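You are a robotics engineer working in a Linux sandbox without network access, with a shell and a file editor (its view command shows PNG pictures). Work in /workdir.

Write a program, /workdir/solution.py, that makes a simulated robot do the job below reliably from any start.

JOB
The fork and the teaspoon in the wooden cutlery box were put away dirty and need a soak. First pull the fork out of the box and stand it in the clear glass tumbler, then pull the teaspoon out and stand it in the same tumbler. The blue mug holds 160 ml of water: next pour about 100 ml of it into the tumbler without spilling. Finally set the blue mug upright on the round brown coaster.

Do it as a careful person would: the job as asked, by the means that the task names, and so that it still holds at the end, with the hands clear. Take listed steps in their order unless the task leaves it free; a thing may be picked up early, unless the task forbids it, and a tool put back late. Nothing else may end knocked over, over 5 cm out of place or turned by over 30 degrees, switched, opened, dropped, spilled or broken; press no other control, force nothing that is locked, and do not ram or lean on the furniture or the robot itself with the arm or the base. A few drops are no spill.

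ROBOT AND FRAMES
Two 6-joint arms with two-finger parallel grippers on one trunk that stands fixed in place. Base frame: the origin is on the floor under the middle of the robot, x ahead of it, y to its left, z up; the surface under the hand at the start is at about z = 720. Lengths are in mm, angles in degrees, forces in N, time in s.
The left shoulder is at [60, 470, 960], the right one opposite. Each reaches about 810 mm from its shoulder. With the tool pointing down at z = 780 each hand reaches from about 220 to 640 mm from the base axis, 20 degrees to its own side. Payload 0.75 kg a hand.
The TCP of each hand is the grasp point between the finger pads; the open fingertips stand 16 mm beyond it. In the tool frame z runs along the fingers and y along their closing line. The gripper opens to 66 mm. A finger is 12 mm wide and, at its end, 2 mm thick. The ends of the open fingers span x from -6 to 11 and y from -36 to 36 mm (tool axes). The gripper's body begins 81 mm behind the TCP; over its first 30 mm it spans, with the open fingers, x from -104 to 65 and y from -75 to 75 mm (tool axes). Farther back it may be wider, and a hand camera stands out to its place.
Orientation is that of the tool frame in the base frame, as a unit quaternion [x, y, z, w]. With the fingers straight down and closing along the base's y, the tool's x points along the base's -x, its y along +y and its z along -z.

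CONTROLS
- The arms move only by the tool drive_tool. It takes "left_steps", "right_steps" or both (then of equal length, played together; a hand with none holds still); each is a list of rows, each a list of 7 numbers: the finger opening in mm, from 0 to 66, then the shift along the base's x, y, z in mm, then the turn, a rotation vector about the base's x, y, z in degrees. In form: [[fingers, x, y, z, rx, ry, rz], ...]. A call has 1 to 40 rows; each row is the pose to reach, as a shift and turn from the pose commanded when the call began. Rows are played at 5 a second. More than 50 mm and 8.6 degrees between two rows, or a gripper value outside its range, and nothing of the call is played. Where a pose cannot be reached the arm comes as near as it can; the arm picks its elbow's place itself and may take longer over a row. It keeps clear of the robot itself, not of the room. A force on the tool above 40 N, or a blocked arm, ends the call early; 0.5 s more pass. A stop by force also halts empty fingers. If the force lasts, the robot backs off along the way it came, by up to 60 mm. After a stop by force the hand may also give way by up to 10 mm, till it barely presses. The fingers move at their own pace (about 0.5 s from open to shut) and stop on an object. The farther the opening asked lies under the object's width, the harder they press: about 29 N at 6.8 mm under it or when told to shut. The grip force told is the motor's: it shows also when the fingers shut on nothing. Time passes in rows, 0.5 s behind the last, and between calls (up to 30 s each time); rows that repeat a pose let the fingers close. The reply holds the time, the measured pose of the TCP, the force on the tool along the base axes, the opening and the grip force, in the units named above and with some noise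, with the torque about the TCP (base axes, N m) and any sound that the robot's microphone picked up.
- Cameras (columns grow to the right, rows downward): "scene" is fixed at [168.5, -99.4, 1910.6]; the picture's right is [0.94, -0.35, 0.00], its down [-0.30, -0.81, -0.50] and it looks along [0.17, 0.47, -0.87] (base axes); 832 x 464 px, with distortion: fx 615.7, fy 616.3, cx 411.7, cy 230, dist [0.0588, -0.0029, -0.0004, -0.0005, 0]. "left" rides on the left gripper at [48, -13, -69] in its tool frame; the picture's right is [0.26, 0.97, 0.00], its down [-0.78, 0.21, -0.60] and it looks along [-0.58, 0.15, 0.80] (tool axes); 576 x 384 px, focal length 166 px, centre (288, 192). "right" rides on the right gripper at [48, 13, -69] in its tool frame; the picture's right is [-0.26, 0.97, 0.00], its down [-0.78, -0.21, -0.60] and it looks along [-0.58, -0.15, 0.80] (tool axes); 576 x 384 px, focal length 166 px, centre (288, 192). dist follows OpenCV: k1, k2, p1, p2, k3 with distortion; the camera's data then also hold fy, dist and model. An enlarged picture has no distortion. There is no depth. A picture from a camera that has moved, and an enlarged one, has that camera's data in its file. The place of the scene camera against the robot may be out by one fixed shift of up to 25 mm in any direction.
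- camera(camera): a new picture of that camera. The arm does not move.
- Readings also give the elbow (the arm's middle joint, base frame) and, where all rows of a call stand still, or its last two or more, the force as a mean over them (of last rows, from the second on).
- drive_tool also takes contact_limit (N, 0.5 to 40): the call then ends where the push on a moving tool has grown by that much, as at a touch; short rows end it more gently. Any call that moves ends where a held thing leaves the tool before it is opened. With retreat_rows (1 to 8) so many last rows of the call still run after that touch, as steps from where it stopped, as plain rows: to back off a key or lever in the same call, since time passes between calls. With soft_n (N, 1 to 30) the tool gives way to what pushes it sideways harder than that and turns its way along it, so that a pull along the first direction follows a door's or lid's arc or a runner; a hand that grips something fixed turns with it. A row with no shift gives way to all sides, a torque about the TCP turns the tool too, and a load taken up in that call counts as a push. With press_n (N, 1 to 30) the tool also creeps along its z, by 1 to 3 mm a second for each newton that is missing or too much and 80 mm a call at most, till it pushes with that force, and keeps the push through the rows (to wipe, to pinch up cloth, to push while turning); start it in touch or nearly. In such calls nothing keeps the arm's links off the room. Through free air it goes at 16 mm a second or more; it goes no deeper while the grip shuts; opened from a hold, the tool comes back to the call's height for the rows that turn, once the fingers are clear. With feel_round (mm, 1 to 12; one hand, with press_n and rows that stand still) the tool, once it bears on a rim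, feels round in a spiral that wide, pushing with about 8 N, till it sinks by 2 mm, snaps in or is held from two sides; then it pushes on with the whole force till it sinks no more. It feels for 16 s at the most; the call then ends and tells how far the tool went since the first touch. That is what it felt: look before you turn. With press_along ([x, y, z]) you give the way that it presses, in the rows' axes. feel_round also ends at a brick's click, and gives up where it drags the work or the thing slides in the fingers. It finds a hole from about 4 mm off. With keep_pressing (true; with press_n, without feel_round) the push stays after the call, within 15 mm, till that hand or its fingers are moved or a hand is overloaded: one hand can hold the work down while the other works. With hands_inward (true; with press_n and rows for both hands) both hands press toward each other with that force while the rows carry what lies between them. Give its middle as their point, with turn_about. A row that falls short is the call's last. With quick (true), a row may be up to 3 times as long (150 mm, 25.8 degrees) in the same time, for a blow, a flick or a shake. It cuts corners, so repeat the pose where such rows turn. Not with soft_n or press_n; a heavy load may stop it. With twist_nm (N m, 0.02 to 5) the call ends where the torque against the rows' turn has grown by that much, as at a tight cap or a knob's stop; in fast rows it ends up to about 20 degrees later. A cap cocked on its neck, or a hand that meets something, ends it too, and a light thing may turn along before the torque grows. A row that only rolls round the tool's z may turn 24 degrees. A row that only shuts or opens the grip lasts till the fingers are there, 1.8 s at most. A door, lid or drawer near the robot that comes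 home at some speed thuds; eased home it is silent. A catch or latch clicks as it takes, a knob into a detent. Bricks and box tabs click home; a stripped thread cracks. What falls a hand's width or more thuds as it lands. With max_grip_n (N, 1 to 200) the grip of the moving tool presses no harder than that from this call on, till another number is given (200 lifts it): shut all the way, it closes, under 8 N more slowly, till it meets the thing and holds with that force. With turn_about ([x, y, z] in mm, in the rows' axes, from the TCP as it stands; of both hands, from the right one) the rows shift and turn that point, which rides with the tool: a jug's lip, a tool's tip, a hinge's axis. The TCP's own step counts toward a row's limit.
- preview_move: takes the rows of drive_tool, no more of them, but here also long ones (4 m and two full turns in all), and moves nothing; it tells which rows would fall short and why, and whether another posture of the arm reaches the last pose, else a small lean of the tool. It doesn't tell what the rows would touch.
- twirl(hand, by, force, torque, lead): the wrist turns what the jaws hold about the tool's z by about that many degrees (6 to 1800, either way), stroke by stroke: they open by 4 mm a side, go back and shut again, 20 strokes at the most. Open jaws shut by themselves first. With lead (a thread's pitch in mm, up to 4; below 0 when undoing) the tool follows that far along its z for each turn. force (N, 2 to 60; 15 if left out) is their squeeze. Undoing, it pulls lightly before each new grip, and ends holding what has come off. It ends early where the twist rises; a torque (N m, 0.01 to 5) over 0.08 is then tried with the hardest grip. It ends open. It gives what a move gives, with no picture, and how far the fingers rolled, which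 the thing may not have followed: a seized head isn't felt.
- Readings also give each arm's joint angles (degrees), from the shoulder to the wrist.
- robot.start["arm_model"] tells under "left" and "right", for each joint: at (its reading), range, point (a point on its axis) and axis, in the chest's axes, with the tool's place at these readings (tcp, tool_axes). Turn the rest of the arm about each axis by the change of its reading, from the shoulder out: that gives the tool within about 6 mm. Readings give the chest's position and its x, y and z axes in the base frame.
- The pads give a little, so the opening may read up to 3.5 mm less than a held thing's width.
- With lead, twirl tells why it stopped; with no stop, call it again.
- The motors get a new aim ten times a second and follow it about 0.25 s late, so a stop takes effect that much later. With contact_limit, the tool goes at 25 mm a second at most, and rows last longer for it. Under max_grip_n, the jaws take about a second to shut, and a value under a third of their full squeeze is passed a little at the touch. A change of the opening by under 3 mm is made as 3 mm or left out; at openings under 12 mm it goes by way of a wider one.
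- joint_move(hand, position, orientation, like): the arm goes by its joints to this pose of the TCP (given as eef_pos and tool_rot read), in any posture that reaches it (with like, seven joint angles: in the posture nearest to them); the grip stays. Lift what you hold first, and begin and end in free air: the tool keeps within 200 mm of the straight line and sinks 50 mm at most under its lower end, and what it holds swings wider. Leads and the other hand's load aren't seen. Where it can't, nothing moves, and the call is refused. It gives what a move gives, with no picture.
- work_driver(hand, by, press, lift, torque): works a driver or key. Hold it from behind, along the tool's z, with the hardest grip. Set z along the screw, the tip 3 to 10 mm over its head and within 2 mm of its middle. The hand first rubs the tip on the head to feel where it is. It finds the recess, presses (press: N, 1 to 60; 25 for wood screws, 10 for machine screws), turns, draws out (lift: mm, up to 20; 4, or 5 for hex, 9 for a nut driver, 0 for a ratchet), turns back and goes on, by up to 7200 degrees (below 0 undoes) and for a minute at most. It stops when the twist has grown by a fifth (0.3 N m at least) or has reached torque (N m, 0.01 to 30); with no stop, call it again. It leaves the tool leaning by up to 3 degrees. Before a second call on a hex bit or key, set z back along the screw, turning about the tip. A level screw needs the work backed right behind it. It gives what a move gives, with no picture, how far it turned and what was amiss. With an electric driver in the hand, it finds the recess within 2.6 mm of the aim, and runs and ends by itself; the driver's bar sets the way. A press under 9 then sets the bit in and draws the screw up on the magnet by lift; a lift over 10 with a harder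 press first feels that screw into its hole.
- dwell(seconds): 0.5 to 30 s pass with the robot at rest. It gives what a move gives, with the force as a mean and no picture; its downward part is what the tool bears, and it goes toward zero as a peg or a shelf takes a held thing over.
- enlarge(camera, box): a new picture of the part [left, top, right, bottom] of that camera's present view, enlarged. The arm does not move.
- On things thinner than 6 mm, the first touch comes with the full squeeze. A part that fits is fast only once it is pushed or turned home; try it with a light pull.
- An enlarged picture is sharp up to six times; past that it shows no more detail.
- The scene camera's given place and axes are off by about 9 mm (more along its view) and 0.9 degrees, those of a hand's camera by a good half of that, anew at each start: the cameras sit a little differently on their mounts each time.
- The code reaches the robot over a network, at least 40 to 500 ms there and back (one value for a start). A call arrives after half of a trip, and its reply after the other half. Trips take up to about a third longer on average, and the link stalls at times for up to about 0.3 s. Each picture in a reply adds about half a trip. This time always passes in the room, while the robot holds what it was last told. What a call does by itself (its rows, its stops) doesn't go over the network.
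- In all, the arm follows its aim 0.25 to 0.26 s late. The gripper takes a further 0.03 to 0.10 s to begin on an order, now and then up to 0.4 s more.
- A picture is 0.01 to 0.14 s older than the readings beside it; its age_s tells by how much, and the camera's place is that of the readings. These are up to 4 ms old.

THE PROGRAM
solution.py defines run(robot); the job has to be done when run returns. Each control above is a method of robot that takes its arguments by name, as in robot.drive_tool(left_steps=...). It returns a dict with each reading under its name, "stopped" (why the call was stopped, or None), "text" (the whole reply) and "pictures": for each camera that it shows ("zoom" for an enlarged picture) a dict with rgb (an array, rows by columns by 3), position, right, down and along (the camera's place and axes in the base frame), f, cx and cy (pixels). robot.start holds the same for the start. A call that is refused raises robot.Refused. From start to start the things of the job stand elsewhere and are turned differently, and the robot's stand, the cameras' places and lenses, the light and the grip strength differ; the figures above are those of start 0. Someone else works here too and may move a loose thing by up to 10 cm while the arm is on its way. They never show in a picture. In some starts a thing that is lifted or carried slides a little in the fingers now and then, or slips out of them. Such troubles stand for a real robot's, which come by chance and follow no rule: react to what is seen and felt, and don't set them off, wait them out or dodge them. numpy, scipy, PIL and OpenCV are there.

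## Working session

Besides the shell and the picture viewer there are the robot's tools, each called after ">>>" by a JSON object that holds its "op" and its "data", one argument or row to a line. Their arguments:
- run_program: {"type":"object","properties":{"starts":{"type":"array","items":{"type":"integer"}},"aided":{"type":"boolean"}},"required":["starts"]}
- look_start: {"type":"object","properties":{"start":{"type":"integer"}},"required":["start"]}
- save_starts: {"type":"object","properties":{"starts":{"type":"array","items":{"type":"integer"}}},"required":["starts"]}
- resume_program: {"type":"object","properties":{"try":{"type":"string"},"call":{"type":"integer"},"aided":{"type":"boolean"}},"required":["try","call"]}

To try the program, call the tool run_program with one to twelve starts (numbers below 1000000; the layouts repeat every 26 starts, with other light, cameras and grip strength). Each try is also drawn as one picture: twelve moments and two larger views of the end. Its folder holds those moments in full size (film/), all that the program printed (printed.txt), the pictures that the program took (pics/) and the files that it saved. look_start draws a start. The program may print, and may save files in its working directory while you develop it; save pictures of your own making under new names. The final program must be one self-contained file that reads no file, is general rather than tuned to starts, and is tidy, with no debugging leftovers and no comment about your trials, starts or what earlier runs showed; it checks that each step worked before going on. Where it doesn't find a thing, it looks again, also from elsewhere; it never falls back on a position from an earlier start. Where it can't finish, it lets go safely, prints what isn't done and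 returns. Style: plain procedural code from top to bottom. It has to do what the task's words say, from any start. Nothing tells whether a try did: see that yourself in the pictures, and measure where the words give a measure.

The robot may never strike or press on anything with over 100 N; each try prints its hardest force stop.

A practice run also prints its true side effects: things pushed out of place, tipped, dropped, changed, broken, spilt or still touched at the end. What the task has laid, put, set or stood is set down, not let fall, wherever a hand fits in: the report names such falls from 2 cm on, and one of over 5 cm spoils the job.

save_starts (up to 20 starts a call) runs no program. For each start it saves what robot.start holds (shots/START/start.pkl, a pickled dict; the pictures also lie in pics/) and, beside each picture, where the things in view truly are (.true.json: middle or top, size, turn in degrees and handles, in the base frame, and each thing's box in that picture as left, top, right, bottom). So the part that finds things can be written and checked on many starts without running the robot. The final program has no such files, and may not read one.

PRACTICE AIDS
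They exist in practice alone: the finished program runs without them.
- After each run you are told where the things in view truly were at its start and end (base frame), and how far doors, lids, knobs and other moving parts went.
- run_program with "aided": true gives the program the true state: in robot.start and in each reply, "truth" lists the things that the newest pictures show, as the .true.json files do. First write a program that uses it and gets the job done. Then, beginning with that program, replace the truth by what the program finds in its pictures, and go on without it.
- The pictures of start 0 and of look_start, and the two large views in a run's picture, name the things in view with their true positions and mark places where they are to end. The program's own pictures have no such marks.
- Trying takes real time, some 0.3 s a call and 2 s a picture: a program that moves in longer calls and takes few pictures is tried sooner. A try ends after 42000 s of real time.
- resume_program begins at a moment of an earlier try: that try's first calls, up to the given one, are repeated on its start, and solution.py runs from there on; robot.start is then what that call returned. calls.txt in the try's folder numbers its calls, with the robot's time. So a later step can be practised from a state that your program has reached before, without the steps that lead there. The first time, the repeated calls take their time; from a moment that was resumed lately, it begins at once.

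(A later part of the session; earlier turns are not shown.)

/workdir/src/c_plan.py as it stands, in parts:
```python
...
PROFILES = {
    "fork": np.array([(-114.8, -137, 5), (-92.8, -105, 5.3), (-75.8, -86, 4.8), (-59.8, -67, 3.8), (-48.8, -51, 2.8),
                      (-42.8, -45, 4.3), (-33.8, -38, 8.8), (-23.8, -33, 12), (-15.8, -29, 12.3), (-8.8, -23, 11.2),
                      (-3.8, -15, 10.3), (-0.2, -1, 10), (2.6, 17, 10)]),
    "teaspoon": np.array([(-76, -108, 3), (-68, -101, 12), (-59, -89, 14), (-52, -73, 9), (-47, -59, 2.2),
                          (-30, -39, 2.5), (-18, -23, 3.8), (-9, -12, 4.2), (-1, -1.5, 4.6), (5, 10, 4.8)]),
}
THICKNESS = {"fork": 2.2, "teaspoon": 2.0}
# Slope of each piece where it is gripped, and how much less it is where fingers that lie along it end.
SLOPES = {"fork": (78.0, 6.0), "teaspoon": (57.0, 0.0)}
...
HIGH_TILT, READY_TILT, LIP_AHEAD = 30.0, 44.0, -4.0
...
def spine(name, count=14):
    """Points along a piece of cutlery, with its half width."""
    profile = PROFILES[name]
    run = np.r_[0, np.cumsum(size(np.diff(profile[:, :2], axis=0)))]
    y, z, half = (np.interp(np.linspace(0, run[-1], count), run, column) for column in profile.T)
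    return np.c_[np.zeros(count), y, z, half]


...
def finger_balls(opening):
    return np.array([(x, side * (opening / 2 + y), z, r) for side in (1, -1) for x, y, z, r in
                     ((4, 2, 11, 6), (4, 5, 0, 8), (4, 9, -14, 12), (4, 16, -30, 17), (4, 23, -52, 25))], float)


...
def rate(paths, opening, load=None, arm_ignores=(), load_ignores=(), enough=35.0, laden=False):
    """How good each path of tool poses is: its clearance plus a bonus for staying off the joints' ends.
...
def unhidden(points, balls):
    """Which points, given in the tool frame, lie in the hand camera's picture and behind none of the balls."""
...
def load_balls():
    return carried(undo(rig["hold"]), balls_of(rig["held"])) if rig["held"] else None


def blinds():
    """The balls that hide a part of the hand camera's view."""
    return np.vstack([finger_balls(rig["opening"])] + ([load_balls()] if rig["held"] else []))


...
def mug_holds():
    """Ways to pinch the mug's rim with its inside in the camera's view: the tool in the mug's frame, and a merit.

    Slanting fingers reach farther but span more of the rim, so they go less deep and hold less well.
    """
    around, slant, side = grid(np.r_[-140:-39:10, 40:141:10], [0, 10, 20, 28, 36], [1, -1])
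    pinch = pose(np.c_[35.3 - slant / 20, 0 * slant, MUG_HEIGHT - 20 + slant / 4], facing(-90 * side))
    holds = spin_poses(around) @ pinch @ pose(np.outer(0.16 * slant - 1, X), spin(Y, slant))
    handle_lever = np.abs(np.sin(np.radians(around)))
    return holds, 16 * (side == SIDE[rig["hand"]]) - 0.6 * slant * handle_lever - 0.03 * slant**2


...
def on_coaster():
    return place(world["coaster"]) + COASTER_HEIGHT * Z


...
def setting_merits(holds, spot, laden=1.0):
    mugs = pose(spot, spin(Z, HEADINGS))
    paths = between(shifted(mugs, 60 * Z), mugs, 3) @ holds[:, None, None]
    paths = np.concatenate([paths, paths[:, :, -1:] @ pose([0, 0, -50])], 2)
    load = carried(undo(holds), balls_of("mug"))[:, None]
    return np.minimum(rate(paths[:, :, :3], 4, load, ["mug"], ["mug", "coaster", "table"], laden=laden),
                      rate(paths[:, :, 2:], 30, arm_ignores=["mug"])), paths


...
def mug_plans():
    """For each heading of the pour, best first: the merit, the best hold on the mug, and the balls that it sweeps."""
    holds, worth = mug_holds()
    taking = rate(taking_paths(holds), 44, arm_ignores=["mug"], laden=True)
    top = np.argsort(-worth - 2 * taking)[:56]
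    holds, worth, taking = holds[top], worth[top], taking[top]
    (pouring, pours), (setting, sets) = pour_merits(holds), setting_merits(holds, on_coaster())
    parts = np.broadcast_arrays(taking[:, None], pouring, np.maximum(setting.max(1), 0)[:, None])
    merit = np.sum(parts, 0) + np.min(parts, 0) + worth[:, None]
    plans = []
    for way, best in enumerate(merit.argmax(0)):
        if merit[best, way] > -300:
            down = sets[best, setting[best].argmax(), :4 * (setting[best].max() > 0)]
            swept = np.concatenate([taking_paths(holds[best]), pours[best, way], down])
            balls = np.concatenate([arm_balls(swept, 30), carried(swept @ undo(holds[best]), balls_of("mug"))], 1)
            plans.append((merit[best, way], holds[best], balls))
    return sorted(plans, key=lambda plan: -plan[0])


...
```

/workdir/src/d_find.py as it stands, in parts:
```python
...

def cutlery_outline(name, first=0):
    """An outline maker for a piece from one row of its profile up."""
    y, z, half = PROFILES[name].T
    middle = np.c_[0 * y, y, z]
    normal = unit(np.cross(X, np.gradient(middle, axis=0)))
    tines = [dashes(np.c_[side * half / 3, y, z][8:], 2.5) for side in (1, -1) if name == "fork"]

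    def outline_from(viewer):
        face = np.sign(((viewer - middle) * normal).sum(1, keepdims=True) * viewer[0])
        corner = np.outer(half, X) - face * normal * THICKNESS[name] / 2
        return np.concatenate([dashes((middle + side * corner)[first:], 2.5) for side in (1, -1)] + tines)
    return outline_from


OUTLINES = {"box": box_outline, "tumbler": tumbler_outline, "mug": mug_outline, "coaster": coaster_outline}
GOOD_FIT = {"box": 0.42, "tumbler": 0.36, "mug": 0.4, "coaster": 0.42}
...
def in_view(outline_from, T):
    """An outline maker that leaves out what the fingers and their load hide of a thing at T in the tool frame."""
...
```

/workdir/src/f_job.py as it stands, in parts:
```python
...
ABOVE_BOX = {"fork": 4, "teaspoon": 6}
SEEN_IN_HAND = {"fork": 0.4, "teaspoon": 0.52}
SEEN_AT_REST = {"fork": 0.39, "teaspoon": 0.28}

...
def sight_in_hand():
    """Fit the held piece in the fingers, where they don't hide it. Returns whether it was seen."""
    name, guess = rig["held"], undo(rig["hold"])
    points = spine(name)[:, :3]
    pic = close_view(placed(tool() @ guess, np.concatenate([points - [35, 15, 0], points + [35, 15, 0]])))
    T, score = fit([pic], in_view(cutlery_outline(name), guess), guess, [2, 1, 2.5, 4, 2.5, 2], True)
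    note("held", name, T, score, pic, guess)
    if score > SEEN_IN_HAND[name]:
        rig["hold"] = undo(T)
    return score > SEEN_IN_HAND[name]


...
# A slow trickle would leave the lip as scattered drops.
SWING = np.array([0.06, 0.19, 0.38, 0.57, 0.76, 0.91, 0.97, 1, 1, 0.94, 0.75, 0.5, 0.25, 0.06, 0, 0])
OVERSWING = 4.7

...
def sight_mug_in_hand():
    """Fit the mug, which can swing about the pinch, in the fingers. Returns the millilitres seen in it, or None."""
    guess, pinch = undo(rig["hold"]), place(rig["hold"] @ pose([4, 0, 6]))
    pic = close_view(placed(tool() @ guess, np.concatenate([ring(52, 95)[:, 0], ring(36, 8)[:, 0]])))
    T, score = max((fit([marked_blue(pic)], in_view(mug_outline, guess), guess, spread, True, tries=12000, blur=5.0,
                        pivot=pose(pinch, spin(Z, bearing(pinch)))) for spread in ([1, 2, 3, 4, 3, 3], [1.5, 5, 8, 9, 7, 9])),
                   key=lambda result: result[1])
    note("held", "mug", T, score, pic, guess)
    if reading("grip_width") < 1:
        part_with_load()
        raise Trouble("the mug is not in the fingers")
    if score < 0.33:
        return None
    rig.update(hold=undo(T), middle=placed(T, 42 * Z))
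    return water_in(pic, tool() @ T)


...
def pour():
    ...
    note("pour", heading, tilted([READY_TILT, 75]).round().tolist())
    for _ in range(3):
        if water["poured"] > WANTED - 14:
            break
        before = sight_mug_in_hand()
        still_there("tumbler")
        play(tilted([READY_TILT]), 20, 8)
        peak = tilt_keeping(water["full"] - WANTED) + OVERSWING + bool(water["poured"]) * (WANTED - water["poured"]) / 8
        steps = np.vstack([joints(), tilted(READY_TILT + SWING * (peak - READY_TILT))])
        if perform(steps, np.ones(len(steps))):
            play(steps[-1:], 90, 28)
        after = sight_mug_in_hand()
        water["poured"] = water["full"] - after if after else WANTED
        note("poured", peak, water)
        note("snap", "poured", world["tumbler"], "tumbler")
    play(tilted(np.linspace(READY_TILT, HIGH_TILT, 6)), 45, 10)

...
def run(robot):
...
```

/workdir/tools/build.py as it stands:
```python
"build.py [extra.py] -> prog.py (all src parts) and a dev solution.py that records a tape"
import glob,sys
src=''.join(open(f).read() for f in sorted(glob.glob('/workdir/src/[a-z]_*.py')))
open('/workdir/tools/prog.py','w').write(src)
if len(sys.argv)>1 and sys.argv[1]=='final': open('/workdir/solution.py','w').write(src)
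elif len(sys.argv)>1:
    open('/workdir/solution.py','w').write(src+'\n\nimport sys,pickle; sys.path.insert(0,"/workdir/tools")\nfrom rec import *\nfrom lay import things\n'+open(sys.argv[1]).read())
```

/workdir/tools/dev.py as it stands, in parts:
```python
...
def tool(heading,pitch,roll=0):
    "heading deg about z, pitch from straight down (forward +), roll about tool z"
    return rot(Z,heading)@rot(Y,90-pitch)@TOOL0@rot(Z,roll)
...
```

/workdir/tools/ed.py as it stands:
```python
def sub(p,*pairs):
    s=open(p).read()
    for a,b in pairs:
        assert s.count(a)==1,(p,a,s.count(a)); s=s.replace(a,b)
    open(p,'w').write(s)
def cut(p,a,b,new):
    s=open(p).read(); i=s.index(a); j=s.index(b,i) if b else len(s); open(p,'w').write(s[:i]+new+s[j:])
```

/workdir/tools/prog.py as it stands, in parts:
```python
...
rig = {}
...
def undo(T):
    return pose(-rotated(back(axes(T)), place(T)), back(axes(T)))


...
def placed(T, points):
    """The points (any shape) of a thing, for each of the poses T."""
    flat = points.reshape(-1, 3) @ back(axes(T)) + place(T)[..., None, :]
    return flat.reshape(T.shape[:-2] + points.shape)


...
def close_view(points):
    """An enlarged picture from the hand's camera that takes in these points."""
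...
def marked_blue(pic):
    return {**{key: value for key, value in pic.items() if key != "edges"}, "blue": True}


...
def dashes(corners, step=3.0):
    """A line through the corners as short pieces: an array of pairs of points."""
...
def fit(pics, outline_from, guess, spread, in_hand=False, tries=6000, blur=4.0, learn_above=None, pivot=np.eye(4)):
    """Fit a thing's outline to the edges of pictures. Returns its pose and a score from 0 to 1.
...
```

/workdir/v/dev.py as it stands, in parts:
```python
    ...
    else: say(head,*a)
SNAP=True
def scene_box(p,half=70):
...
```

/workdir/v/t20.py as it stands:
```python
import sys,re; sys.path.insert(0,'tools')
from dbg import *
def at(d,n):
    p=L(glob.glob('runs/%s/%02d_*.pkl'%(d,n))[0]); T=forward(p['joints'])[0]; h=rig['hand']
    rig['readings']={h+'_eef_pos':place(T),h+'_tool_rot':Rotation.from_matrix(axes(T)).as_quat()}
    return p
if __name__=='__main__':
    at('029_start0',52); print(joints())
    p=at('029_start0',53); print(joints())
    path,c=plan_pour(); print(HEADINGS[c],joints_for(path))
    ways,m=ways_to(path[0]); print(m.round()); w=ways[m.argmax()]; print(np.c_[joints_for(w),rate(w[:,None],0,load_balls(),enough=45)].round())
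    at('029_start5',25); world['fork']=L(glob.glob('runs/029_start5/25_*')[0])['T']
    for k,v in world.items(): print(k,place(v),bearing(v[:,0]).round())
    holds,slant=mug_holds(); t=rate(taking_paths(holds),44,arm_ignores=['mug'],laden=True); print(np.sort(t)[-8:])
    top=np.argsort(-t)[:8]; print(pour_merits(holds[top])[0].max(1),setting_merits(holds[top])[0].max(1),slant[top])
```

```bash
cd /workdir && python3 - <<'E'
import sys; sys.path.insert(0,'tools')
from ed import *
cut('src/d_find.py','def cutlery_outline','OUTLINES =','''def cutlery_outline(name, first=0):
    """An outline maker for a piece from one row of its profile up."""
    y, z, half = PROFILES[name].T
    parts = [dashes(np.c_[side * half, y, z][first:], 2.5) for side in (1, -1)]
    if name == "fork":
        parts += [dashes(np.c_[side * half / 3, y, z][8:], 2.5) for side in (1, -1)]
    return lambda viewer: np.concatenate(parts)


''')
sub('src/c_plan.py',('THICKNESS = {"fork": 2.2, "teaspoon": 2.0}\n',''),
('- 0.6 * slant * handle_lever - 0.03 * slant**2','- 0.6 * slant * handle_lever - 0.09 * slant**2'),
('np.maximum(setting.max(1), 0)[:, None]','np.maximum(setting.max(1), 18)[:, None]'),
('setting_merits(holds, on_coaster())\n','setting_merits(holds, on_coaster(), 0.6)\n'))
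sub('src/f_job.py',('0.94, 0.75, 0.5, 0.25, 0.06, 0, 0]','0.94, 0.76, 0.56, 0.36, 0.17, 0.04, 0, 0]'),
('SEEN_IN_HAND = {"fork": 0.4, "teaspoon": 0.52}\n',''),
('''    points = spine(name)[:, :3]
    pic = close_view(placed(tool() @ guess, np.concatenate([points - [35''','''    points = spine(name)[:, :3]
    if unhidden(placed(guess, points), finger_balls(3)).mean() < 0.3:
        return False
    pic = close_view(placed(tool() @ guess, np.concatenate([points - [35'''),
('''    if score > SEEN_IN_HAND[name]:
        rig["hold"] = undo(T)
    return score > SEEN_IN_HAND[name]''','''    if score > 0.33:
        rig["hold"] = undo(T)
    return score > 0.33'''),
('OVERSWING = 4.7','OVERSWING = 4.2'),
('SWING * (peak - READY_TILT)','SWING * (min(peak, 79) - READY_TILT)'))
sub('v/dev.py',('SNAP=True','SNAP=False'))
E
python3 tools/build.py v/dev.py; grep -n "def in_view" -A8 src/d_find.py; time python3 v/t6.py | cut -c1-175
```

```text
118:def in_view(outline_from, T):
119-    """An outline maker that leaves out what the fingers and their load hide of a thing at T in the tool frame."""
120-    def visible(viewer):
121-        pieces = outline_from(viewer)
122-        seen = unhidden(placed(T, pieces[:, 0]), blinds())
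123-        return pieces[seen] if seen.mean() > 0.3 else pieces
124-    return visible
125-
126-
 0 | fork g36/21 v0.9 s29/26 lean 330/   0 | teas g15/18 v0.8 s25/17 lean 120/ 135 | mug g55/18 sl  0 pour 33/18 hd  50 set 55/35 [   7.   26.  121.  -43.  102. -107.] 4.9s
  fetch [312.1 123.3 720. ] [250.   0. 720.] pinch [-28.7  20.6  75. ] slant 0 [ -56.   25.  109.    0.   45. -112.] [-64.  40.  82.   0.  58. -24.] 110.0
 1 | fork g35/ 4 v0.4 s18/23 lean 180/  30 | teas g11/ 5 v0.1 s26/19 lean  45/ 180 | mug g33/20 sl 20 pour 26/ 6 hd 140 set 55/ 4 [ 73.  43.  89. -52. 114.  40.] 2.7s
 2 | fork g38/24 v0.9 s55/39 lean  75/   0 | teas g15/17 v0.6 s16/14 lean 255/  70 | mug g39/32 sl  0 pour 29/12 hd 170 set 55/16 [ 72.  12. 153. -94.  76.  69.] 3.9s
  fetch [353. 107. 720.] [250.  10. 720.] pinch [-35.2   2.8  75. ] slant 0 [ -54.   32.   97.    0.   51. -141.] [-63.  40.  81.   0.  59.  -3.] 120.0
 3 | fork g36/11 v0.5 s55/ 3 lean 225/ 150 | teas g13/ 9 v0.4 s17/35 lean  60/  35 | mug g28/21 sl  0 pour 21/33 hd 160 set 38/20 [ 80.  32. 108. -75.  87.  46.] 3.4s
 4 | fork g38/20 v0.9 s31/18 lean 240/   0 | teas g16/16 v0.8 s24/37 lean  90/   0 | mug g55/11 sl  0 pour 33/32 hd 160 set 54/29 [ 79.  20. 133. -76.  84.  59.] 4.2s
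  fetch [276.3 132.2 720. ] [250.  20. 720.] pinch [-20.6 -28.7  75. ] slant 0 [-62.  28. 104.  -0.  48. 152.] [-63.  38.  86.   0.  56. -13.] 0.0
 5 | fork g36/13 v0.5 s51/19 lean 225/  30 | teas g 9/ 8 v0.4 s27/36 lean  75/  35 | mug g26/18 sl  0 pour 33/19 hd 140 set 32/ 5 [ 75.  43.  85. -65. 101.  39.] 3.4s
 6 | fork g38/21 v0.8 s55/ 4 lean 210/ 150 | teas g16/15 v0.6 s24/39 lean  90/   0 | mug g38/19 sl  0 pour 18/36 hd 150 set 44/15 [ 67.  26. 120. -78.  84.  51.] 3.0s
 7 | fork g37/19 v0.6 s55/42 lean  75/   0 | teas g17/15 v0.5 s24/24 lean 135/  70 | mug g55/10 sl  0 pour 26/21 hd 180 set 45/24 [  71.   15.  144. -103.   72.   64.] 3.8s
 8 | fork g35/15 v0.5 s25/26 lean 195/   0 | teas g13/15 v0.4 s21/25 lean 345/ 180 | mug g55/15 sl 10 pour 22/10 hd 310 set 55/-51 [ 20.  45.  83.  75.  92. 132.] 2.3s
 9 | fork g38/21 v0.9 s35/24 lean 240/   0 | teas g16/17 v0.8 s24/25 lean  75/   0 | mug g52/19 sl  0 pour 33/33 hd 160 set 36/16 [ 84.  24. 126. -72.  87.  55.] 3.5s
10 | fork g38/16 v0.8 s55/15 lean 240/  30 | teas g12/14 v0.5 s29/34 lean  90/   0 | mug g44/ 8 sl  0 pour 33/39 hd 160 set 49/15 [ 72.  27. 119. -82.  81.  50.] 3.7s
11 | fork g36/26 v0.9 s40/15 lean 255/   0 | teas g15/21 v0.8 s25/33 lean  90/ 135 | mug g55/24 sl  0 pour 34/25 hd 170 set 37/28 [ 90.  17. 140. -77.  83.  62.] 3.7s
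12 | fork g38/23 v0.4 s39/16 lean 240/ 150 | teas g16/16 v0.8 s27/41 lean 105/   0 | mug g35/24 sl  0 pour 24/29 hd 170 set 42/15 [ 67.  20. 133. -96.  74.  58.] 2.9s
  fetch [249.8  95.7 720. ] [250.   0. 720.] pinch [ 10.5 -33.7  75. ] slant 0 [-64.  34.  94.  -0.  53.  97.] [-64.  40.  82.   0.  58. -24.] 10.0
14 | fork g36/16 v0.6 s42/17 lean 240/  30 | teas g17/14 v0.5 s27/20 lean  30/ 180 | mug g37/13 sl  0 pour 31/13 hd 330 set 43/20 [ 33.  42.  88.  63. 102. 129.] 3.6s
15 | fork g38/21 v0.9 s40/23 lean 225/   0 | teas g16/16 v0.8 s27/19 lean  60/   0 | mug g38/26 sl  0 pour 31/26 hd 140 set 47/23 [ 76.  27. 118. -62.  94.  54.] 3.3s
16 | fork g38/21 v0.8 s55/29 lean 210/   0 | teas g16/15 v0.6 s26/11 lean 315/ 180 | mug g37/10 sl -0 pour 33/13 hd 270 set 54/10 [ 42.  20. 134. 125.  62. -63.] 2.9s
17 | fork g36/16 v0.6 s35/22 lean 225/  30 | teas g17/15 v0.5 s27/41 lean  75/ 135 | mug g55/ 6 sl 10 pour 31/28 hd 160 set 55/ 6 [ 83.  25. 124. -65.  92.  53.] 2.7s
18 | fork g38/20 v0.9 s37/21 lean 240/  30 | teas g16/17 v0.8 s23/28 lean 105/ 135 | mug g49/25 sl  0 pour 33/33 hd 160 set 39/34 [ 87.  22. 130. -70.  87.  58.] 3.7s
19 | fork g36/15 v0.9 s19/29 lean 225/  30 | teas g15/16 v0.8 s27/29 lean  75/   0 | mug g34/34 sl  0 pour 28/32 hd 150 set 55/22 [ 76.  24. 124. -70.  88.  55.] 3.4s
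20 | fork g36/15 v0.4 s27/ 4 lean 240/ 180 | teas g17/14 v0.5 s29/37 lean 105/   0 | mug g55/22 sl 10 pour 30/28 hd 180 set 43/ 2 [  53.   25.  125. -108.   68.   52.] 2.7s
21 | fork g38/15 v0.8 s55/15 lean  45/   0 | teas g16/14 v0.6 s19/31 lean  90/  35 | mug g40/ 9 sl  0 pour 30/20 hd 140 set 41/20 [ 81.  32. 107. -58. 100.  51.] 3.2s
22 | fork g38/16 v0.8 s55/37 lean  75/   0 | teas g12/15 v0.5 s29/16 lean 270/  70 | mug g44/ 9 sl  0 pour 28/32 hd 170 set 53/12 [ 70.  22. 128. -93.  75.  55.] 3.8s
  fetch [267.7 133.  720. ] [250.   0. 720.] pinch [ 23.8 -26.1  75. ] slant 0 [-57.  30. 100.  -0.  50.  79.] [-64.  40.  82.   0.  58. -24.] 10.0
24 | fork g36/14 v0.4 s27/21 lean  75/   0 | teas g17/ 5 v0.5 s19/38 lean 120/   0 | mug g47/ 2 sl  0 pour 26/28 hd 180 set -1000/-51 [ 71.  29. 115. -98.  69.  48.] 1.8s
25 | fork g37/17 v0.6 s35/15 lean 225/  30 | teas g17/16 v0.5 s27/27 lean  15/ 135 | mug g55/19 sl 10 pour 26/16 hd 320 set 29/ 8 [ 22.  47.  79.  71.  98. 132.] 2.4s
real	1m24.574s
user	2m22.002s
sys	0m1.034s
```

```bash
cd /workdir && python3 - <<'E'
import sys; sys.path.insert(0,'tools')
from ed import *
sub('src/c_plan.py',('([load_balls()] if rig["held"] else [])','([load_balls()] if rig["held"] == "mug" else [])'),
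('''                      rate(paths[:, :, 2:], 30, arm_ignores=["mug"])), paths''','''                      rate(paths[:, :, 2:], 30, arm_ignores=["mug"])) * (0.88 + 0.12 * mugs[:, 0, 0]), paths'''))
sub('src/d_find.py',('if seen.mean() > 0.3 else','if seen.mean() > 0.18 else'))
E
python3 tools/build.py v/dev.py; python3 v/t6.py 1 3 24 | cut -c1-175; cat > v/t32.py <<'E'
import sys; sys.path.insert(0,'v')
from t20 import *
o=''
for f in sorted(glob.glob('runs/032*/*_held_[ft]*.pkl'))+['runs/031_start30/45_']:
    d,n=f.split('/')[1],int(f.split('/')[2][:2]); p=at(d,n); name=p['name']; g=p['guess']
    if name=='mug': T,sc=fit([marked_blue(p)], in_view(mug_outline, g), g, [1, 2, 3, 4, 3, 3], True); s0=0
    else:
        T,sc=fit([p], in_view(cutlery_outline(name), g), g, [2, 1, 2.5, 4, 2.5, 2], True)
        q={k:v for k,v in p.items() if k not in('tones','edges')}; q['rgb']=np.roll(p['rgb'],-250,1); s0=fit([q], in_view(cutlery_outline(name), g), g, [2, 1, 2.5, 4, 2.5, 2], True)[1]
    o+='%s:%d %s %.2f>%.2f(%.2f) | '%(d[9:],n,name[0],p['score'],sc,s0)
print(o)
E
python3 v/t32.py
```

```text
  fetch [312.1 123.3 720. ] [250.   0. 720.] pinch [ -9.5 -34.   75. ] slant 0 [-57.  33.  95.  -0.  52. 137.] [-64.  40.  82.   0.  58. -24.] 0.0
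 1 | fork g33/ 3 v0.5 s32/20 lean 225/  30 | teas g11/ 5 v0.1 s26/19 lean  45/ 180 | mug g38/22 sl  0 pour 30/16 hd 130 set 55/-51 [ 76.  36. 100. -55. 104.  49.] 2.3s
  fetch [353. 107. 720.] [250.  10. 720.] pinch [-35.2  -3.3  75. ] slant 0 [ -55.   33.   96.    0.   52. -152.] [-63.  40.  81.   0.  59.  -3.] 110.0
 3 | fork g36/11 v0.5 s55/ 3 lean 225/ 150 | teas g13/ 9 v0.4 s28/20 lean 105/ 135 | mug g18/10 sl  0 pour 21/33 hd 160 set 38/20 [ 80.  32. 108. -75.  87.  46.] 3.2s
  fetch [267.7 133.  720. ] [250.   0. 720.] pinch [ 28.  -21.6  75. ] slant 0 [-57.  30. 101.  -0.  49.  69.] [-64.  40.  82.   0.  58. -24.] 0.0
24 | fork g36/14 v0.4 s27/21 lean  75/   0 | teas g17/ 5 v0.5 s19/38 lean 120/   0 | mug g47/ 2 sl  0 pour 25/28 hd 180 set 33/-51 [ 71.  29. 115. -98.  69.  48.] 1.7s
27:31 f 0.40>0.65(0.11) | 27:33 f 0.39>0.69(0.09) | 27:36 f 0.43>0.70(0.21) | 27:44 t 0.38>0.73(0.81) | 27:48 t 0.47>0.78(0.51) | 27:51 t 0.40>0.67(0.52) | 30:18 f 0.67>0.64(0.06) | 30:20 f 0.60>0.62(0.12) | 30:23 f 0.50>0.50(0.11) | 30:31 t 0.78>0.68(0.53) | 30:33 t 0.89>0.71(0.42) | 30:36 t 0.70>0.59(0.29) | 37:18 f 0.75>0.62(0.12) | 37:21 f 0.70>0.63(0.21) | 37:24 f 0.67>0.58(0.13) | 37:32 t 0.77>0.64(0.51) | 37:34 t 0.83>0.69(0.15) | 37:37 t 0.77>0.53(0.31) | 50:32 f 0.46>0.72(-0.00) | 50:34 f 0.46>0.74(-0.00) | 50:37 f 0.45>0.74(-0.00) | 50:45 t 0.77>0.74(0.03) | 50:47 t 0.65>0.62(-0.02) | 50:50 t 0.79>0.64(-0.10) | 30:45 m 0.40>0.86(0.00) | 
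```

```bash
cd /workdir && sed -i 's/if score > 0.33:/if score > 0.42:/; s/return score > 0.33/return score > 0.42/; s/if score < 0.33:/if score < 0.4:/' src/f_job.py && python3 tools/build.py v/dev.py && cat > tools/sm.sh <<'E'
#!/bin/bash
# sm.sh run : one short summary per start
for d in /workdir/runs/$1_start*; do python3 - $d <<'P'
import sys,re
d=sys.argv[1]; L=open(d+'/log.txt').read(); s=int(d.split('start')[1])
f=lambda p:' '.join(re.findall(p,L))
lo=lambda p:min(re.findall(p,L) or ['-'])
moved=sorted(set(re.findall(r'TRUTH c\d+ ([a-z ]+?) \[',L))-{'fork','teaspoon'})
print('%d(L%d) t%s'%(s,s%26,re.findall(r' t(\d+) ',L)[-1]),'hand',[round((float(a)+float(b))/2,2) for a,b in re.findall(r'hand \[(\S+), (\S+),',L)],'min box',lo(r'measure box (\S+)'),'tum',lo(r'measure tumbler (\S+)'),'mug',lo(r'measure mug (\S+)'),'coa',lo(r'measure coaster (\S+)'),'hf',lo(r'held fork (\S+)'),'ht',lo(r'held teaspoon (\S+)'),'hm',lo(r'held mug (\S+)'),'pf',lo(r'piece fork (\S+)'),'pt',lo(r'piece teaspoon (\S+)'),'| slant',f(r'slant (\S+)'),'ml',' '.join(m for t,m in re.findall(r'tilt (\S+) ml (\d+)',L) if float(t)<4),'poured',f(r"'poured': (\d+)"),'off',f(r' off (\d+)'),'moved',moved,'stops',L.count('STOP'),'retries',L.count('retry'))
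P
done
E
chmod +x tools/sm.sh; tools/sm.sh 032
```

```text
27(L1) t537 hand [0.74] min box 0.61 tum 0.58 mug 0.68 coa 0.71 hf 0.39 ht 0.38 hm 0.71 pf 0.54 pt 0.01 | slant 0 36 20 ml 160 160 158 163 156 162 160 162 poured 11 off  moved ['mug', 'tumbler'] stops 1 retries 3
30(L4) t373 hand [0.77] min box 0.61 tum 0.55 mug 0.74 coa 0.62 hf 0.50 ht 0.70 hm 0.78 pf 0.54 pt 0.38 | slant 0 ml 162 160 154 57 60 poured 106 off 0 moved [] stops 0 retries 0
37(L11) t373 hand [0.62] min box 0.65 tum 0.42 mug 0.79 coa 0.72 hf 0.67 ht 0.77 hm 0.74 pf 0.40 pt 0.29 | slant 0 ml 161 160 162 54 64 poured 106 off 2 moved [] stops 0 retries 0
50(L24) t509 hand [0.73] min box 0.63 tum 0.41 mug 0.33 coa 0.72 hf 0.45 ht 0.65 hm 0.80 pf 0.56 pt 0.34 | slant 0 10 36 ml 159 158 163 163 161 161 56 49 55 56 poured 107 off 4 moved ['mug'] stops 0 retries 0
```

>>> {"op": "run_program", "data": {
  "starts": [57,32,33,35,36,38,41,42,43,44],
  "aided": true
}}

```text
start 57: the program ran to its end; ended at 465 s after 234 calls; force stops 0; side effects: none; picture: runs/033_start57/film.png
truly, at the start (base frame, mm): fork middle [602.0, -111.0, 804.0], turned 96.0 degrees; tumbler middle [303.0, -107.0, 766.0], turned -179.0 degrees; teaspoon middle [651.0, -120.0, 784.0], turned -86.0 degrees; mug middle [258.0, 127.0, 767.0], turned -164.0 degrees; coaster middle [413.0, -35.0, 723.0], turned 107.0 degrees; lid middle [427.0, 169.0, 873.0], turned -74.0 degrees; kettle lid middle [396.0, -364.0, 935.0], turned to -0.0 degrees (shut 0.0, open 82.0); coffee jar middle [427.0, 169.0, 801.0], turned -74.0 degrees; lid middle [443.0, 311.0, 930.0], turned -84.0 degrees; kettle middle [374.0, -379.0, 835.0], turned -144.0 degrees; mug middle [267.0, 265.0, 767.0], turned -84.0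 degrees; water bottle middle [443.0, 311.0, 826.0], turned -84.0 degrees; sugar bowl lid middle [576.0, 144.0, 796.0], turned -64.0 degrees; sugar bowl middle [576.0, 144.0, 752.0], turned -64.0 degrees; lid middle [570.0, 304.0, 827.0], turned -79.0 degrees; kettle base middle [399.0, -362.0, 730.0], turned -84.0 degrees
truly, at the end (base frame, mm): fork middle [296.0, -138.0, 811.0], turned -123.0 degrees; tumbler middle [303.0, -107.0, 766.0], turned -179.0 degrees; teaspoon middle [307.0, -94.0, 788.0], turned -124.0 degrees; mug middle [429.0, -47.0, 773.0], turned -39.0 degrees; coaster middle [413.0, -35.0, 723.0], turned 107.0 degrees; kettle lid middle [396.0, -364.0, 935.0], turned to -0.0 degrees (shut 0.0, open 82.0); lid middle [443.0, 311.0, 930.0], turned -84.0 degrees; kettle middle [374.0, -379.0, 835.0], turned -144.0 degrees; water bottle middle [443.0, 311.0, 826.0], turned -84.0 degrees; lid middle [427.0, 169.0, 873.0], turned -74.0 degrees; mug middle [267.0, 265.0, 767.0], turned -84.0 degrees; kettle base middle [399.0, -362.0, 730.0], turned -84.0 degrees; lid middle [570.0, 304.0, 827.0], turned -79.0 degrees
truly, parts that move: kettle lid turns from 0 (shut) to 82 (open) degrees: -0 at the start, -0 to -0 on the way, -0 at the end; kettle switch turns from 0 (shut) to 14 (open) degrees: -0 at the start, -0 to -0 on the way, -0 at the end
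Trying again: there is no free way for the arm.
The job is done.

start 32: the program ran to its end; ended at 330 s after 173 calls; force stops 0; side effects: none; picture: runs/033_start32/film.png
truly, at the start (base frame, mm): fork middle [565.0, -181.0, 804.0], turned 96.0 degrees; tumbler middle [332.0, -228.0, 766.0], turned 113.0 degrees; teaspoon middle [613.0, -190.0, 784.0], turned -86.0 degrees; mug middle [280.0, -48.0, 767.0], turned 100.0 degrees; coaster middle [400.0, -64.0, 723.0], turned 87.0 degrees; kettle lid middle [357.0, -411.0, 935.0], turned to -0.0 degrees (shut 0.0, open 82.0); lid middle [390.0, 99.0, 873.0], turned -74.0 degrees; coffee jar middle [390.0, 99.0, 801.0], turned -74.0 degrees; kettle middle [335.0, -426.0, 835.0], turned -144.0 degrees; lid middle [406.0, 241.0, 930.0], turned -84.0 degrees; mug middle [229.0, 195.0, 767.0], turned -84.0 degrees; water bottle middle [406.0, 241.0, 826.0], turned -84.0 degrees; kettle base middle [359.0, -409.0, 730.0], turned -84.0 degrees; sugar bowl lid middle [538.0, 74.0, 796.0], turned -64.0 degrees; sugar bowl middle [538.0, 74.0, 752.0], turned -64.0 degrees; lid middle [532.0, 234.0, 827.0], turned -79.0 degrees
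truly, at the end (base frame, mm): fork middle [331.0, -257.0, 808.0], turned -93.0 degrees; tumbler middle [332.0, -228.0, 766.0], turned 113.0 degrees; teaspoon middle [320.0, -215.0, 789.0], turned -82.0 degrees; mug middle [416.0, -63.0, 773.0], turned 3.0 degrees; coaster middle [400.0, -64.0, 723.0], turned 87.0 degrees; kettle lid middle [357.0, -411.0, 935.0], turned to -0.0 degrees (shut 0.0, open 82.0); lid middle [406.0, 241.0, 930.0], turned -84.0 degrees; kettle middle [335.0, -426.0, 835.0], turned -144.0 degrees; water bottle middle [406.0, 241.0, 826.0], turned -84.0 degrees; kettle base middle [359.0, -409.0, 730.0], turned -84.0 degrees; lid middle [532.0, 234.0, 827.0], turned -79.0 degrees
truly, parts that move: kettle lid turns from 0 (shut) to 82 (open) degrees: -0 at the start, -0 to -0 on the way, -0 at the end; kettle switch turns from 0 (shut) to 14 (open) degrees: -0 at the start, -0 to -0 on the way, -0 at the end
The job is done.

start 33: the program ran to its end; ended at 330 s after 178 calls; force stops 0; side effects: none; picture: runs/033_start33/film.png
truly, at the start (base frame, mm): fork middle [609.0, -193.0, 804.0], turned 95.0 degrees; tumbler middle [295.0, -243.0, 766.0], turned 10.0 degrees; teaspoon middle [657.0, -203.0, 784.0], turned -87.0 degrees; mug middle [297.0, 37.0, 767.0], turned 111.0 degrees; coaster middle [485.0, -207.0, 723.0], turned 12.0 degrees; kettle lid middle [398.0, -456.0, 935.0], turned to -0.0 degrees (shut 0.0, open 82.0); lid middle [441.0, 91.0, 873.0], turned -76.0 degrees; lid middle [460.0, 233.0, 930.0], turned -86.0 degrees; kettle middle [376.0, -470.0, 835.0], turned -146.0 degrees; coffee jar middle [441.0, 91.0, 801.0], turned -76.0 degrees; mug middle [283.0, 192.0, 767.0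], turned -86.0 degrees; water bottle middle [460.0, 233.0, 826.0], turned -86.0 degrees; kettle base middle [401.0, -453.0, 730.0], turned -86.0 degrees; sugar bowl lid middle [589.0, 63.0, 796.0], turned -66.0 degrees; cutlery box middle [634.0, -215.0, 767.0], turned -86.0 degrees; lid middle [586.0, 223.0, 827.0], turned -81.0 degrees
truly, at the end (base frame, mm): fork middle [292.0, -213.0, 809.0], turned 104.0 degrees; tumbler middle [295.0, -243.0, 766.0], turned 10.0 degrees; teaspoon middle [313.0, -248.0, 789.0], turned -156.0 degrees; mug middle [500.0, -196.0, 773.0], turned 38.0 degrees; coaster middle [486.0, -207.0, 723.0], turned 12.0 degrees; kettle lid middle [398.0, -456.0, 935.0], turned to -0.0 degrees (shut 0.0, open 82.0); kettle middle [376.0, -470.0, 835.0], turned -146.0 degrees; lid middle [460.0, 233.0, 930.0], turned -86.0 degrees; kettle base middle [401.0, -453.0, 730.0], turned -86.0 degrees; water bottle middle [460.0, 233.0, 826.0], turned -86.0 degrees
truly, parts that move: kettle lid turns from 0 (shut) to 82 (open) degrees: -0 at the start, -0 to -0 on the way, -0 at the end; kettle switch turns from 0 (shut) to 14 (open) degrees: -0 at the start, -0 to -0 on the way, -0 at the end
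The job is done.

start 35: the program ran to its end; ended at 353 s after 178 calls; force stops 0; side effects: none; picture: runs/033_start35/film.png
truly, at the start (base frame, mm): fork middle [569.0, -257.0, 804.0], turned 86.0 degrees; tumbler middle [241.0, -202.0, 766.0], turned 38.0 degrees; teaspoon middle [615.0, -274.0, 784.0], turned -95.0 degrees; mug middle [242.0, -25.0, 767.0], turned -87.0 degrees; coaster middle [405.0, -92.0, 723.0], turned 108.0 degrees; kettle lid middle [325.0, -455.0, 935.0], turned to -0.0 degrees (shut 0.0, open 82.0); lid middle [443.0, 48.0, 873.0], turned -84.0 degrees; coffee jar middle [443.0, 48.0, 801.0], turned -84.0 degrees; lid middle [482.0, 186.0, 930.0], turned -94.0 degrees; kettle middle [301.0, -466.0, 835.0], turned -154.0 degrees; mug middle [301.0, 170.0, 767.0], turned -94.0 degrees; water bottle middle [482.0, 186.0, 826.0], turned -94.0 degrees; sugar bowl lid middle [585.0, -1.0, 796.0], turned -74.0 degrees; kettle base middle [328.0, -453.0, 730.0], turned -94.0 degrees; sugar bowl middle [585.0, -1.0, 752.0], turned -74.0 degrees; lid middle [606.0, 158.0, 827.0], turned -89.0 degrees
truly, at the end (base frame, mm): fork middle [225.0, -227.0, 809.0], turned -132.0 degrees; tumbler middle [241.0, -202.0, 766.0], turned 38.0 degrees; teaspoon middle [246.0, -189.0, 788.0], turned -128.0 degrees; mug middle [402.0, -77.0, 773.0], turned 107.0 degrees; coaster middle [405.0, -91.0, 723.0], turned 108.0 degrees; kettle lid middle [325.0, -455.0, 935.0], turned to -0.0 degrees (shut 0.0, open 82.0); kettle middle [301.0, -466.0, 835.0], turned -154.0 degrees; lid middle [482.0, 186.0, 930.0], turned -94.0 degrees; kettle base middle [328.0, -453.0, 730.0], turned -94.0 degrees
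truly, parts that move: kettle lid turns from 0 (shut) to 82 (open) degrees: -0 at the start, -0 to -0 on the way, -0 at the end; kettle switch turns from 0 (shut) to 14 (open) degrees: -0 at the start, -0 to -0 on the way, -0 at the end
The job is done.

start 36: the program ran to its end; ended at 388 s after 193 calls; force stops 0; side effects: none; picture: runs/033_start36/film.png
truly, at the start (base frame, mm): fork middle [607.0, -203.0, 804.0], turned 96.0 degrees; tumbler middle [317.0, -188.0, 766.0], turned 103.0 degrees; teaspoon middle [655.0, -211.0, 784.0], turned -85.0 degrees; mug middle [316.0, 29.0, 767.0], turned 105.0 degrees; coaster middle [493.0, -166.0, 723.0], turned -6.0 degrees; lid middle [431.0, 76.0, 873.0], turned -74.0 degrees; kettle lid middle [402.0, -451.0, 935.0], turned to -0.0 degrees (shut 0.0, open 82.0); lid middle [445.0, 219.0, 930.0], turned -84.0 degrees; coffee jar middle [431.0, 76.0, 801.0], turned -74.0 degrees; kettle middle [380.0, -466.0, 835.0], turned -144.0 degrees; mug middle [269.0, 172.0, 767.0], turned -84.0 degrees; water bottle middle [445.0, 219.0, 826.0], turned -84.0 degrees; kettle base middle [404.0, -448.0, 730.0], turned -84.0 degrees; sugar bowl lid middle [579.0, 52.0, 796.0], turned -64.0 degrees; lid middle [572.0, 212.0, 827.0], turned -79.0 degrees; sugar bowl middle [579.0, 52.0, 752.0], turned -64.0 degrees
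truly, at the end (base frame, mm): fork middle [307.0, -216.0, 809.0], turned -118.0 degrees; tumbler middle [317.0, -188.0, 766.0], turned 103.0 degrees; teaspoon middle [318.0, -175.0, 787.0], turned -114.0 degrees; mug middle [502.0, -150.0, 773.0], turned 69.0 degrees; coaster middle [493.0, -166.0, 723.0], turned -6.0 degrees; kettle lid middle [402.0, -451.0, 935.0], turned to -0.0 degrees (shut 0.0, open 82.0); kettle middle [380.0, -466.0, 835.0], turned -144.0 degrees; lid middle [445.0, 219.0, 930.0], turned -84.0 degrees; kettle base middle [404.0, -448.0, 730.0], turned -84.0 degrees; water bottle middle [445.0, 219.0, 826.0], turned -84.0 degrees
truly, parts that move: kettle lid turns from 0 (shut) to 82 (open) degrees: -0 at the start, -0 to -0 on the way, -0 at the end; kettle switch turns from 0 (shut) to 14 (open) degrees: -0 at the start, -0 to -0 on the way, -0 at the end
Trying again: a move ended early: stopped in row 4 (right hand): the held thing left the tool; the commanded pose is now the measured one.
The job is done.

start 38: the program ran to its end; ended at 348 s after 182 calls; force stops 0; side effects: none; picture: runs/033_start38/film.png
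truly, at the start (base frame, mm): fork middle [586.0, -267.0, 804.0], turned 89.0 degrees; tumbler middle [328.0, -230.0, 766.0], turned 102.0 degrees; teaspoon middle [633.0, -282.0, 784.0], turned -93.0 degrees; mug middle [268.0, -56.0, 767.0], turned -98.0 degrees; coaster middle [430.0, -89.0, 723.0], turned -106.0 degrees; kettle lid middle [352.0, -411.0, 935.0], turned to -0.0 degrees (shut 0.0, open 82.0); lid middle [448.0, 33.0, 873.0], turned -81.0 degrees; lid middle [481.0, 172.0, 930.0], turned -91.0 degrees; coffee jar middle [448.0, 33.0, 801.0], turned -81.0 degrees; kettle middle [329.0, -424.0, 835.0], turned -151.0 degrees; mug middle [301.0, 148.0, 767.0], turned -91.0 degrees; water bottle middle [481.0, 172.0, 826.0], turned -91.0 degrees; kettle switch middle [262.0, -460.0, 757.0], turned to -0.0 degrees (shut 0.0, open 14.0); kettle base middle [355.0, -409.0, 730.0], turned -91.0 degrees; sugar bowl lid middle [592.0, -11.0, 796.0], turned -71.0 degrees; lid middle [606.0, 149.0, 827.0], turned -86.0 degrees
truly, at the end (base frame, mm): fork middle [309.0, -252.0, 809.0], turned -119.0 degrees; tumbler middle [327.0, -228.0, 766.0], turned 105.0 degrees; teaspoon middle [321.0, -215.0, 788.0], turned -43.0 degrees; mug middle [447.0, -87.0, 773.0], turned 2.0 degrees; coaster middle [430.0, -89.0, 723.0], turned -106.0 degrees; kettle lid middle [352.0, -411.0, 935.0], turned to -0.0 degrees (shut 0.0, open 82.0); kettle middle [329.0, -424.0, 835.0], turned -151.0 degrees; kettle switch middle [262.0, -460.0, 757.0], turned to -0.0 degrees (shut 0.0, open 14.0); lid middle [481.0, 172.0, 930.0], turned -91.0 degrees; kettle base middle [355.0, -409.0, 730.0], turned -91.0 degrees
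truly, parts that move: kettle lid turns from 0 (shut) to 82 (open) degrees: -0 at the start, -0 to -0 on the way, -0 at the end; kettle switch turns from 0 (shut) to 14 (open) degrees: -0 at the start, -0 to -0 on the way, -0 at the end
The job is done.

start 41: the program ran to its end; ended at 402 s after 179 calls; force stops 0; side effects: none; picture: runs/033_start41/film.png
truly, at the start (base frame, mm): fork middle [592.0, -246.0, 804.0], turned 96.0 degrees; tumbler middle [265.0, -221.0, 766.0], turned -77.0 degrees; teaspoon middle [640.0, -255.0, 784.0], turned -86.0 degrees; mug middle [250.0, -77.0, 767.0], turned -96.0 degrees; coaster middle [403.0, -97.0, 723.0], turned 112.0 degrees; lid middle [417.0, 34.0, 873.0], turned -74.0 degrees; lid middle [433.0, 176.0, 930.0], turned -84.0 degrees; kettle lid middle [379.0, -431.0, 935.0], turned to -0.0 degrees (shut 0.0, open 82.0); coffee jar middle [417.0, 34.0, 801.0], turned -74.0 degrees; water bottle middle [433.0, 176.0, 826.0], turned -84.0 degrees; mug middle [257.0, 130.0, 767.0], turned -84.0 degrees; lid middle [559.0, 169.0, 827.0], turned -79.0 degrees; sugar bowl lid middle [565.0, 8.0, 796.0], turned -64.0 degrees; kettle middle [357.0, -446.0, 835.0], turned -144.0 degrees; sugar bowl middle [565.0, 8.0, 752.0], turned -64.0 degrees; tea tin middle [559.0, 169.0, 776.0], turned -79.0 degrees
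truly, at the end (base frame, mm): fork middle [258.0, -250.0, 809.0], turned -116.0 degrees; tumbler middle [265.0, -221.0, 766.0], turned -77.0 degrees; teaspoon middle [267.0, -208.0, 788.0], turned -112.0 degrees; mug middle [397.0, -112.0, 773.0], turned -107.0 degrees; coaster middle [403.0, -96.0, 723.0], turned 112.0 degrees; kettle lid middle [379.0, -431.0, 935.0], turned to -0.0 degrees (shut 0.0, open 82.0); kettle middle [357.0, -446.0, 835.0], turned -144.0 degrees; lid middle [433.0, 176.0, 930.0], turned -84.0 degrees; kettle base middle [381.0, -428.0, 730.0], turned -84.0 degrees
truly, parts that move: kettle lid turns from 0 (shut) to 82 (open) degrees: -0 at the start, -0 to -0 on the way, -0 at the end; kettle switch turns from 0 (shut) to 14 (open) degrees: -0 at the start, -0 to -0 on the way, -0 at the end
The job is done.

start 42: the program ran to its end; ended at 350 s after 175 calls; force stops 0; side effects: none; picture: runs/033_start42/film.png
truly, at the start (base frame, mm): fork middle [582.0, -214.0, 804.0], turned 92.0 degrees; tumbler middle [270.0, -119.0, 766.0], turned 79.0 degrees; teaspoon middle [630.0, -226.0, 784.0], turned -90.0 degrees; mug middle [278.0, 25.0, 767.0], turned 21.0 degrees; coaster middle [428.0, -67.0, 723.0], turned 100.0 degrees; lid middle [428.0, 78.0, 873.0], turned -78.0 degrees; kettle lid middle [358.0, -427.0, 935.0], turned to -0.0 degrees (shut 0.0, open 82.0); lid middle [455.0, 219.0, 930.0], turned -88.0 degrees; coffee jar middle [428.0, 78.0, 801.0], turned -78.0 degrees; water bottle middle [455.0, 219.0, 826.0], turned -88.0 degrees; sugar bowl lid middle [575.0, 42.0, 796.0], turned -68.0 degrees; mug middle [275.0, 186.0, 767.0], turned -88.0 degrees; sugar bowl middle [575.0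, 42.0, 752.0], turned -68.0 degrees; lid middle [580.0, 203.0, 827.0], turned -83.0 degrees; kettle middle [335.0, -441.0, 835.0], turned -148.0 degrees; tea tin middle [580.0, 203.0, 776.0], turned -83.0 degrees
truly, at the end (base frame, mm): fork middle [274.0, -150.0, 810.0], turned -99.0 degrees; tumbler middle [270.0, -119.0, 766.0], turned 79.0 degrees; teaspoon middle [284.0, -112.0, 787.0], turned -174.0 degrees; mug middle [443.0, -68.0, 773.0], turned -20.0 degrees; coaster middle [428.0, -65.0, 723.0], turned 101.0 degrees; kettle lid middle [358.0, -427.0, 935.0], turned to -0.0 degrees (shut 0.0, open 82.0); kettle middle [335.0, -441.0, 835.0], turned -148.0 degrees; kettle base middle [360.0, -425.0, 730.0], turned -88.0 degrees; water bottle middle [455.0, 219.0, 826.0], turned -88.0 degrees
truly, parts that move: kettle lid turns from 0 (shut) to 82 (open) degrees: -0 at the start, -0 to -0 on the way, -0 at the end; kettle switch turns from 0 (shut) to 14 (open) degrees: -0 at the start, -0 to -0 on the way, -0 at the end
The job is done.

start 43: the program ran to its end; ended at 362 s after 178 calls; force stops 0; side effects: none; picture: runs/033_start43/film.png
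truly, at the start (base frame, mm): fork middle [586.0, -173.0, 804.0], turned 89.0 degrees; tumbler middle [234.0, -227.0, 766.0], turned 61.0 degrees; teaspoon middle [633.0, -188.0, 784.0], turned -93.0 degrees; mug middle [283.0, 47.0, 767.0], turned -177.0 degrees; coaster middle [459.0, -63.0, 723.0], turned 52.0 degrees; kettle lid middle [350.0, -432.0, 935.0], turned to -0.0 degrees (shut 0.0, open 82.0); lid middle [448.0, 126.0, 873.0], turned -81.0 degrees; coffee jar middle [448.0, 126.0, 801.0], turned -81.0 degrees; kettle middle [326.0, -444.0, 835.0], turned -151.0 degrees; lid middle [481.0, 265.0, 930.0], turned -91.0 degrees; mug middle [301.0, 242.0, 767.0], turned -91.0 degrees; kettle switch middle [259.0, -480.0, 757.0], turned to -0.0 degrees (shut 0.0, open 14.0); water bottle middle [481.0, 265.0, 826.0], turned -91.0 degrees; kettle base middle [352.0, -430.0, 730.0], turned -91.0 degrees; sugar bowl lid middle [592.0, 83.0, 796.0], turned -71.0 degrees; sugar bowl middle [592.0, 83.0, 752.0], turned -71.0 degrees
truly, at the end (base frame, mm): fork middle [237.0, -197.0, 809.0], turned 75.0 degrees; tumbler middle [234.0, -227.0, 766.0], turned 61.0 degrees; teaspoon middle [243.0, -240.0, 788.0], turned 95.0 degrees; mug middle [446.0, -55.0, 773.0], turned 158.0 degrees; coaster middle [460.0, -63.0, 723.0], turned 52.0 degrees; kettle lid middle [350.0, -432.0, 935.0], turned to -0.0 degrees (shut 0.0, open 82.0); kettle middle [326.0, -444.0, 835.0], turned -151.0 degrees; lid middle [481.0, 265.0, 930.0], turned -91.0 degrees; kettle switch middle [259.0, -480.0, 757.0], turned to -0.0 degrees (shut 0.0, open 14.0); kettle base middle [352.0, -430.0, 730.0], turned -91.0 degrees; water bottle middle [481.0, 265.0, 826.0], turned -91.0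 degrees; mug middle [301.0, 242.0, 767.0], turned -91.0 degrees; lid middle [448.0, 126.0, 873.0], turned -81.0 degrees
truly, parts that move: kettle lid turns from 0 (shut) to 82 (open) degrees: -0 at the start, -0 to -0 on the way, -0 at the end; kettle switch turns from 0 (shut) to 14 (open) degrees: -0 at the start, -0 to -0 on the way, -0 at the end
The job is done.

start 44: the program ran to its end; ended at 346 s after 171 calls; force stops 0; side effects: none; picture: runs/033_start44/film.png
truly, at the start (base frame, mm): fork middle [569.0, -249.0, 804.0], turned 87.0 degrees; tumbler middle [223.0, -219.0, 766.0], turned 33.0 degrees; teaspoon middle [615.0, -265.0, 784.0], turned -94.0 degrees; mug middle [309.0, -33.0, 767.0], turned -20.0 degrees; coaster middle [440.0, -241.0, 723.0], turned -130.0 degrees; kettle lid middle [329.0, -429.0, 935.0], turned to -0.0 degrees (shut 0.0, open 82.0); kettle middle [305.0, -441.0, 835.0], turned -153.0 degrees; lid middle [475.0, 192.0, 930.0], turned -93.0 degrees; water bottle middle [475.0, 192.0, 826.0], turned -93.0 degrees; kettle base middle [332.0, -427.0, 730.0], turned -93.0 degrees; mug middle [294.0, 174.0, 767.0], turned -93.0 degrees; lid middle [599.0, 166.0, 827.0], turned -88.0 degrees; lid middle [438.0, 54.0, 873.0], turned -83.0 degrees
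truly, at the end (base frame, mm): fork middle [222.0, -250.0, 809.0], turned -102.0 degrees; tumbler middle [223.0, -219.0, 766.0], turned 33.0 degrees; teaspoon middle [215.0, -205.0, 786.0], turned -84.0 degrees; mug middle [454.0, -230.0, 773.0], turned 33.0 degrees; coaster middle [441.0, -241.0, 723.0], turned -129.0 degrees; kettle lid middle [329.0, -429.0, 935.0], turned to -0.0 degrees (shut 0.0, open 82.0); kettle middle [305.0, -441.0, 835.0], turned -153.0 degrees; lid middle [475.0, 192.0, 930.0], turned -93.0 degrees; kettle base middle [332.0, -427.0, 730.0], turned -93.0 degrees
truly, parts that move: kettle lid turns from 0 (shut) to 82 (open) degrees: -0 at the start, -0 to -0 on the way, -0 at the end; kettle switch turns from 0 (shut) to 14 (open) degrees: -0 at the start, -0 to -0 on the way, -0 at the end
The job is done.
```

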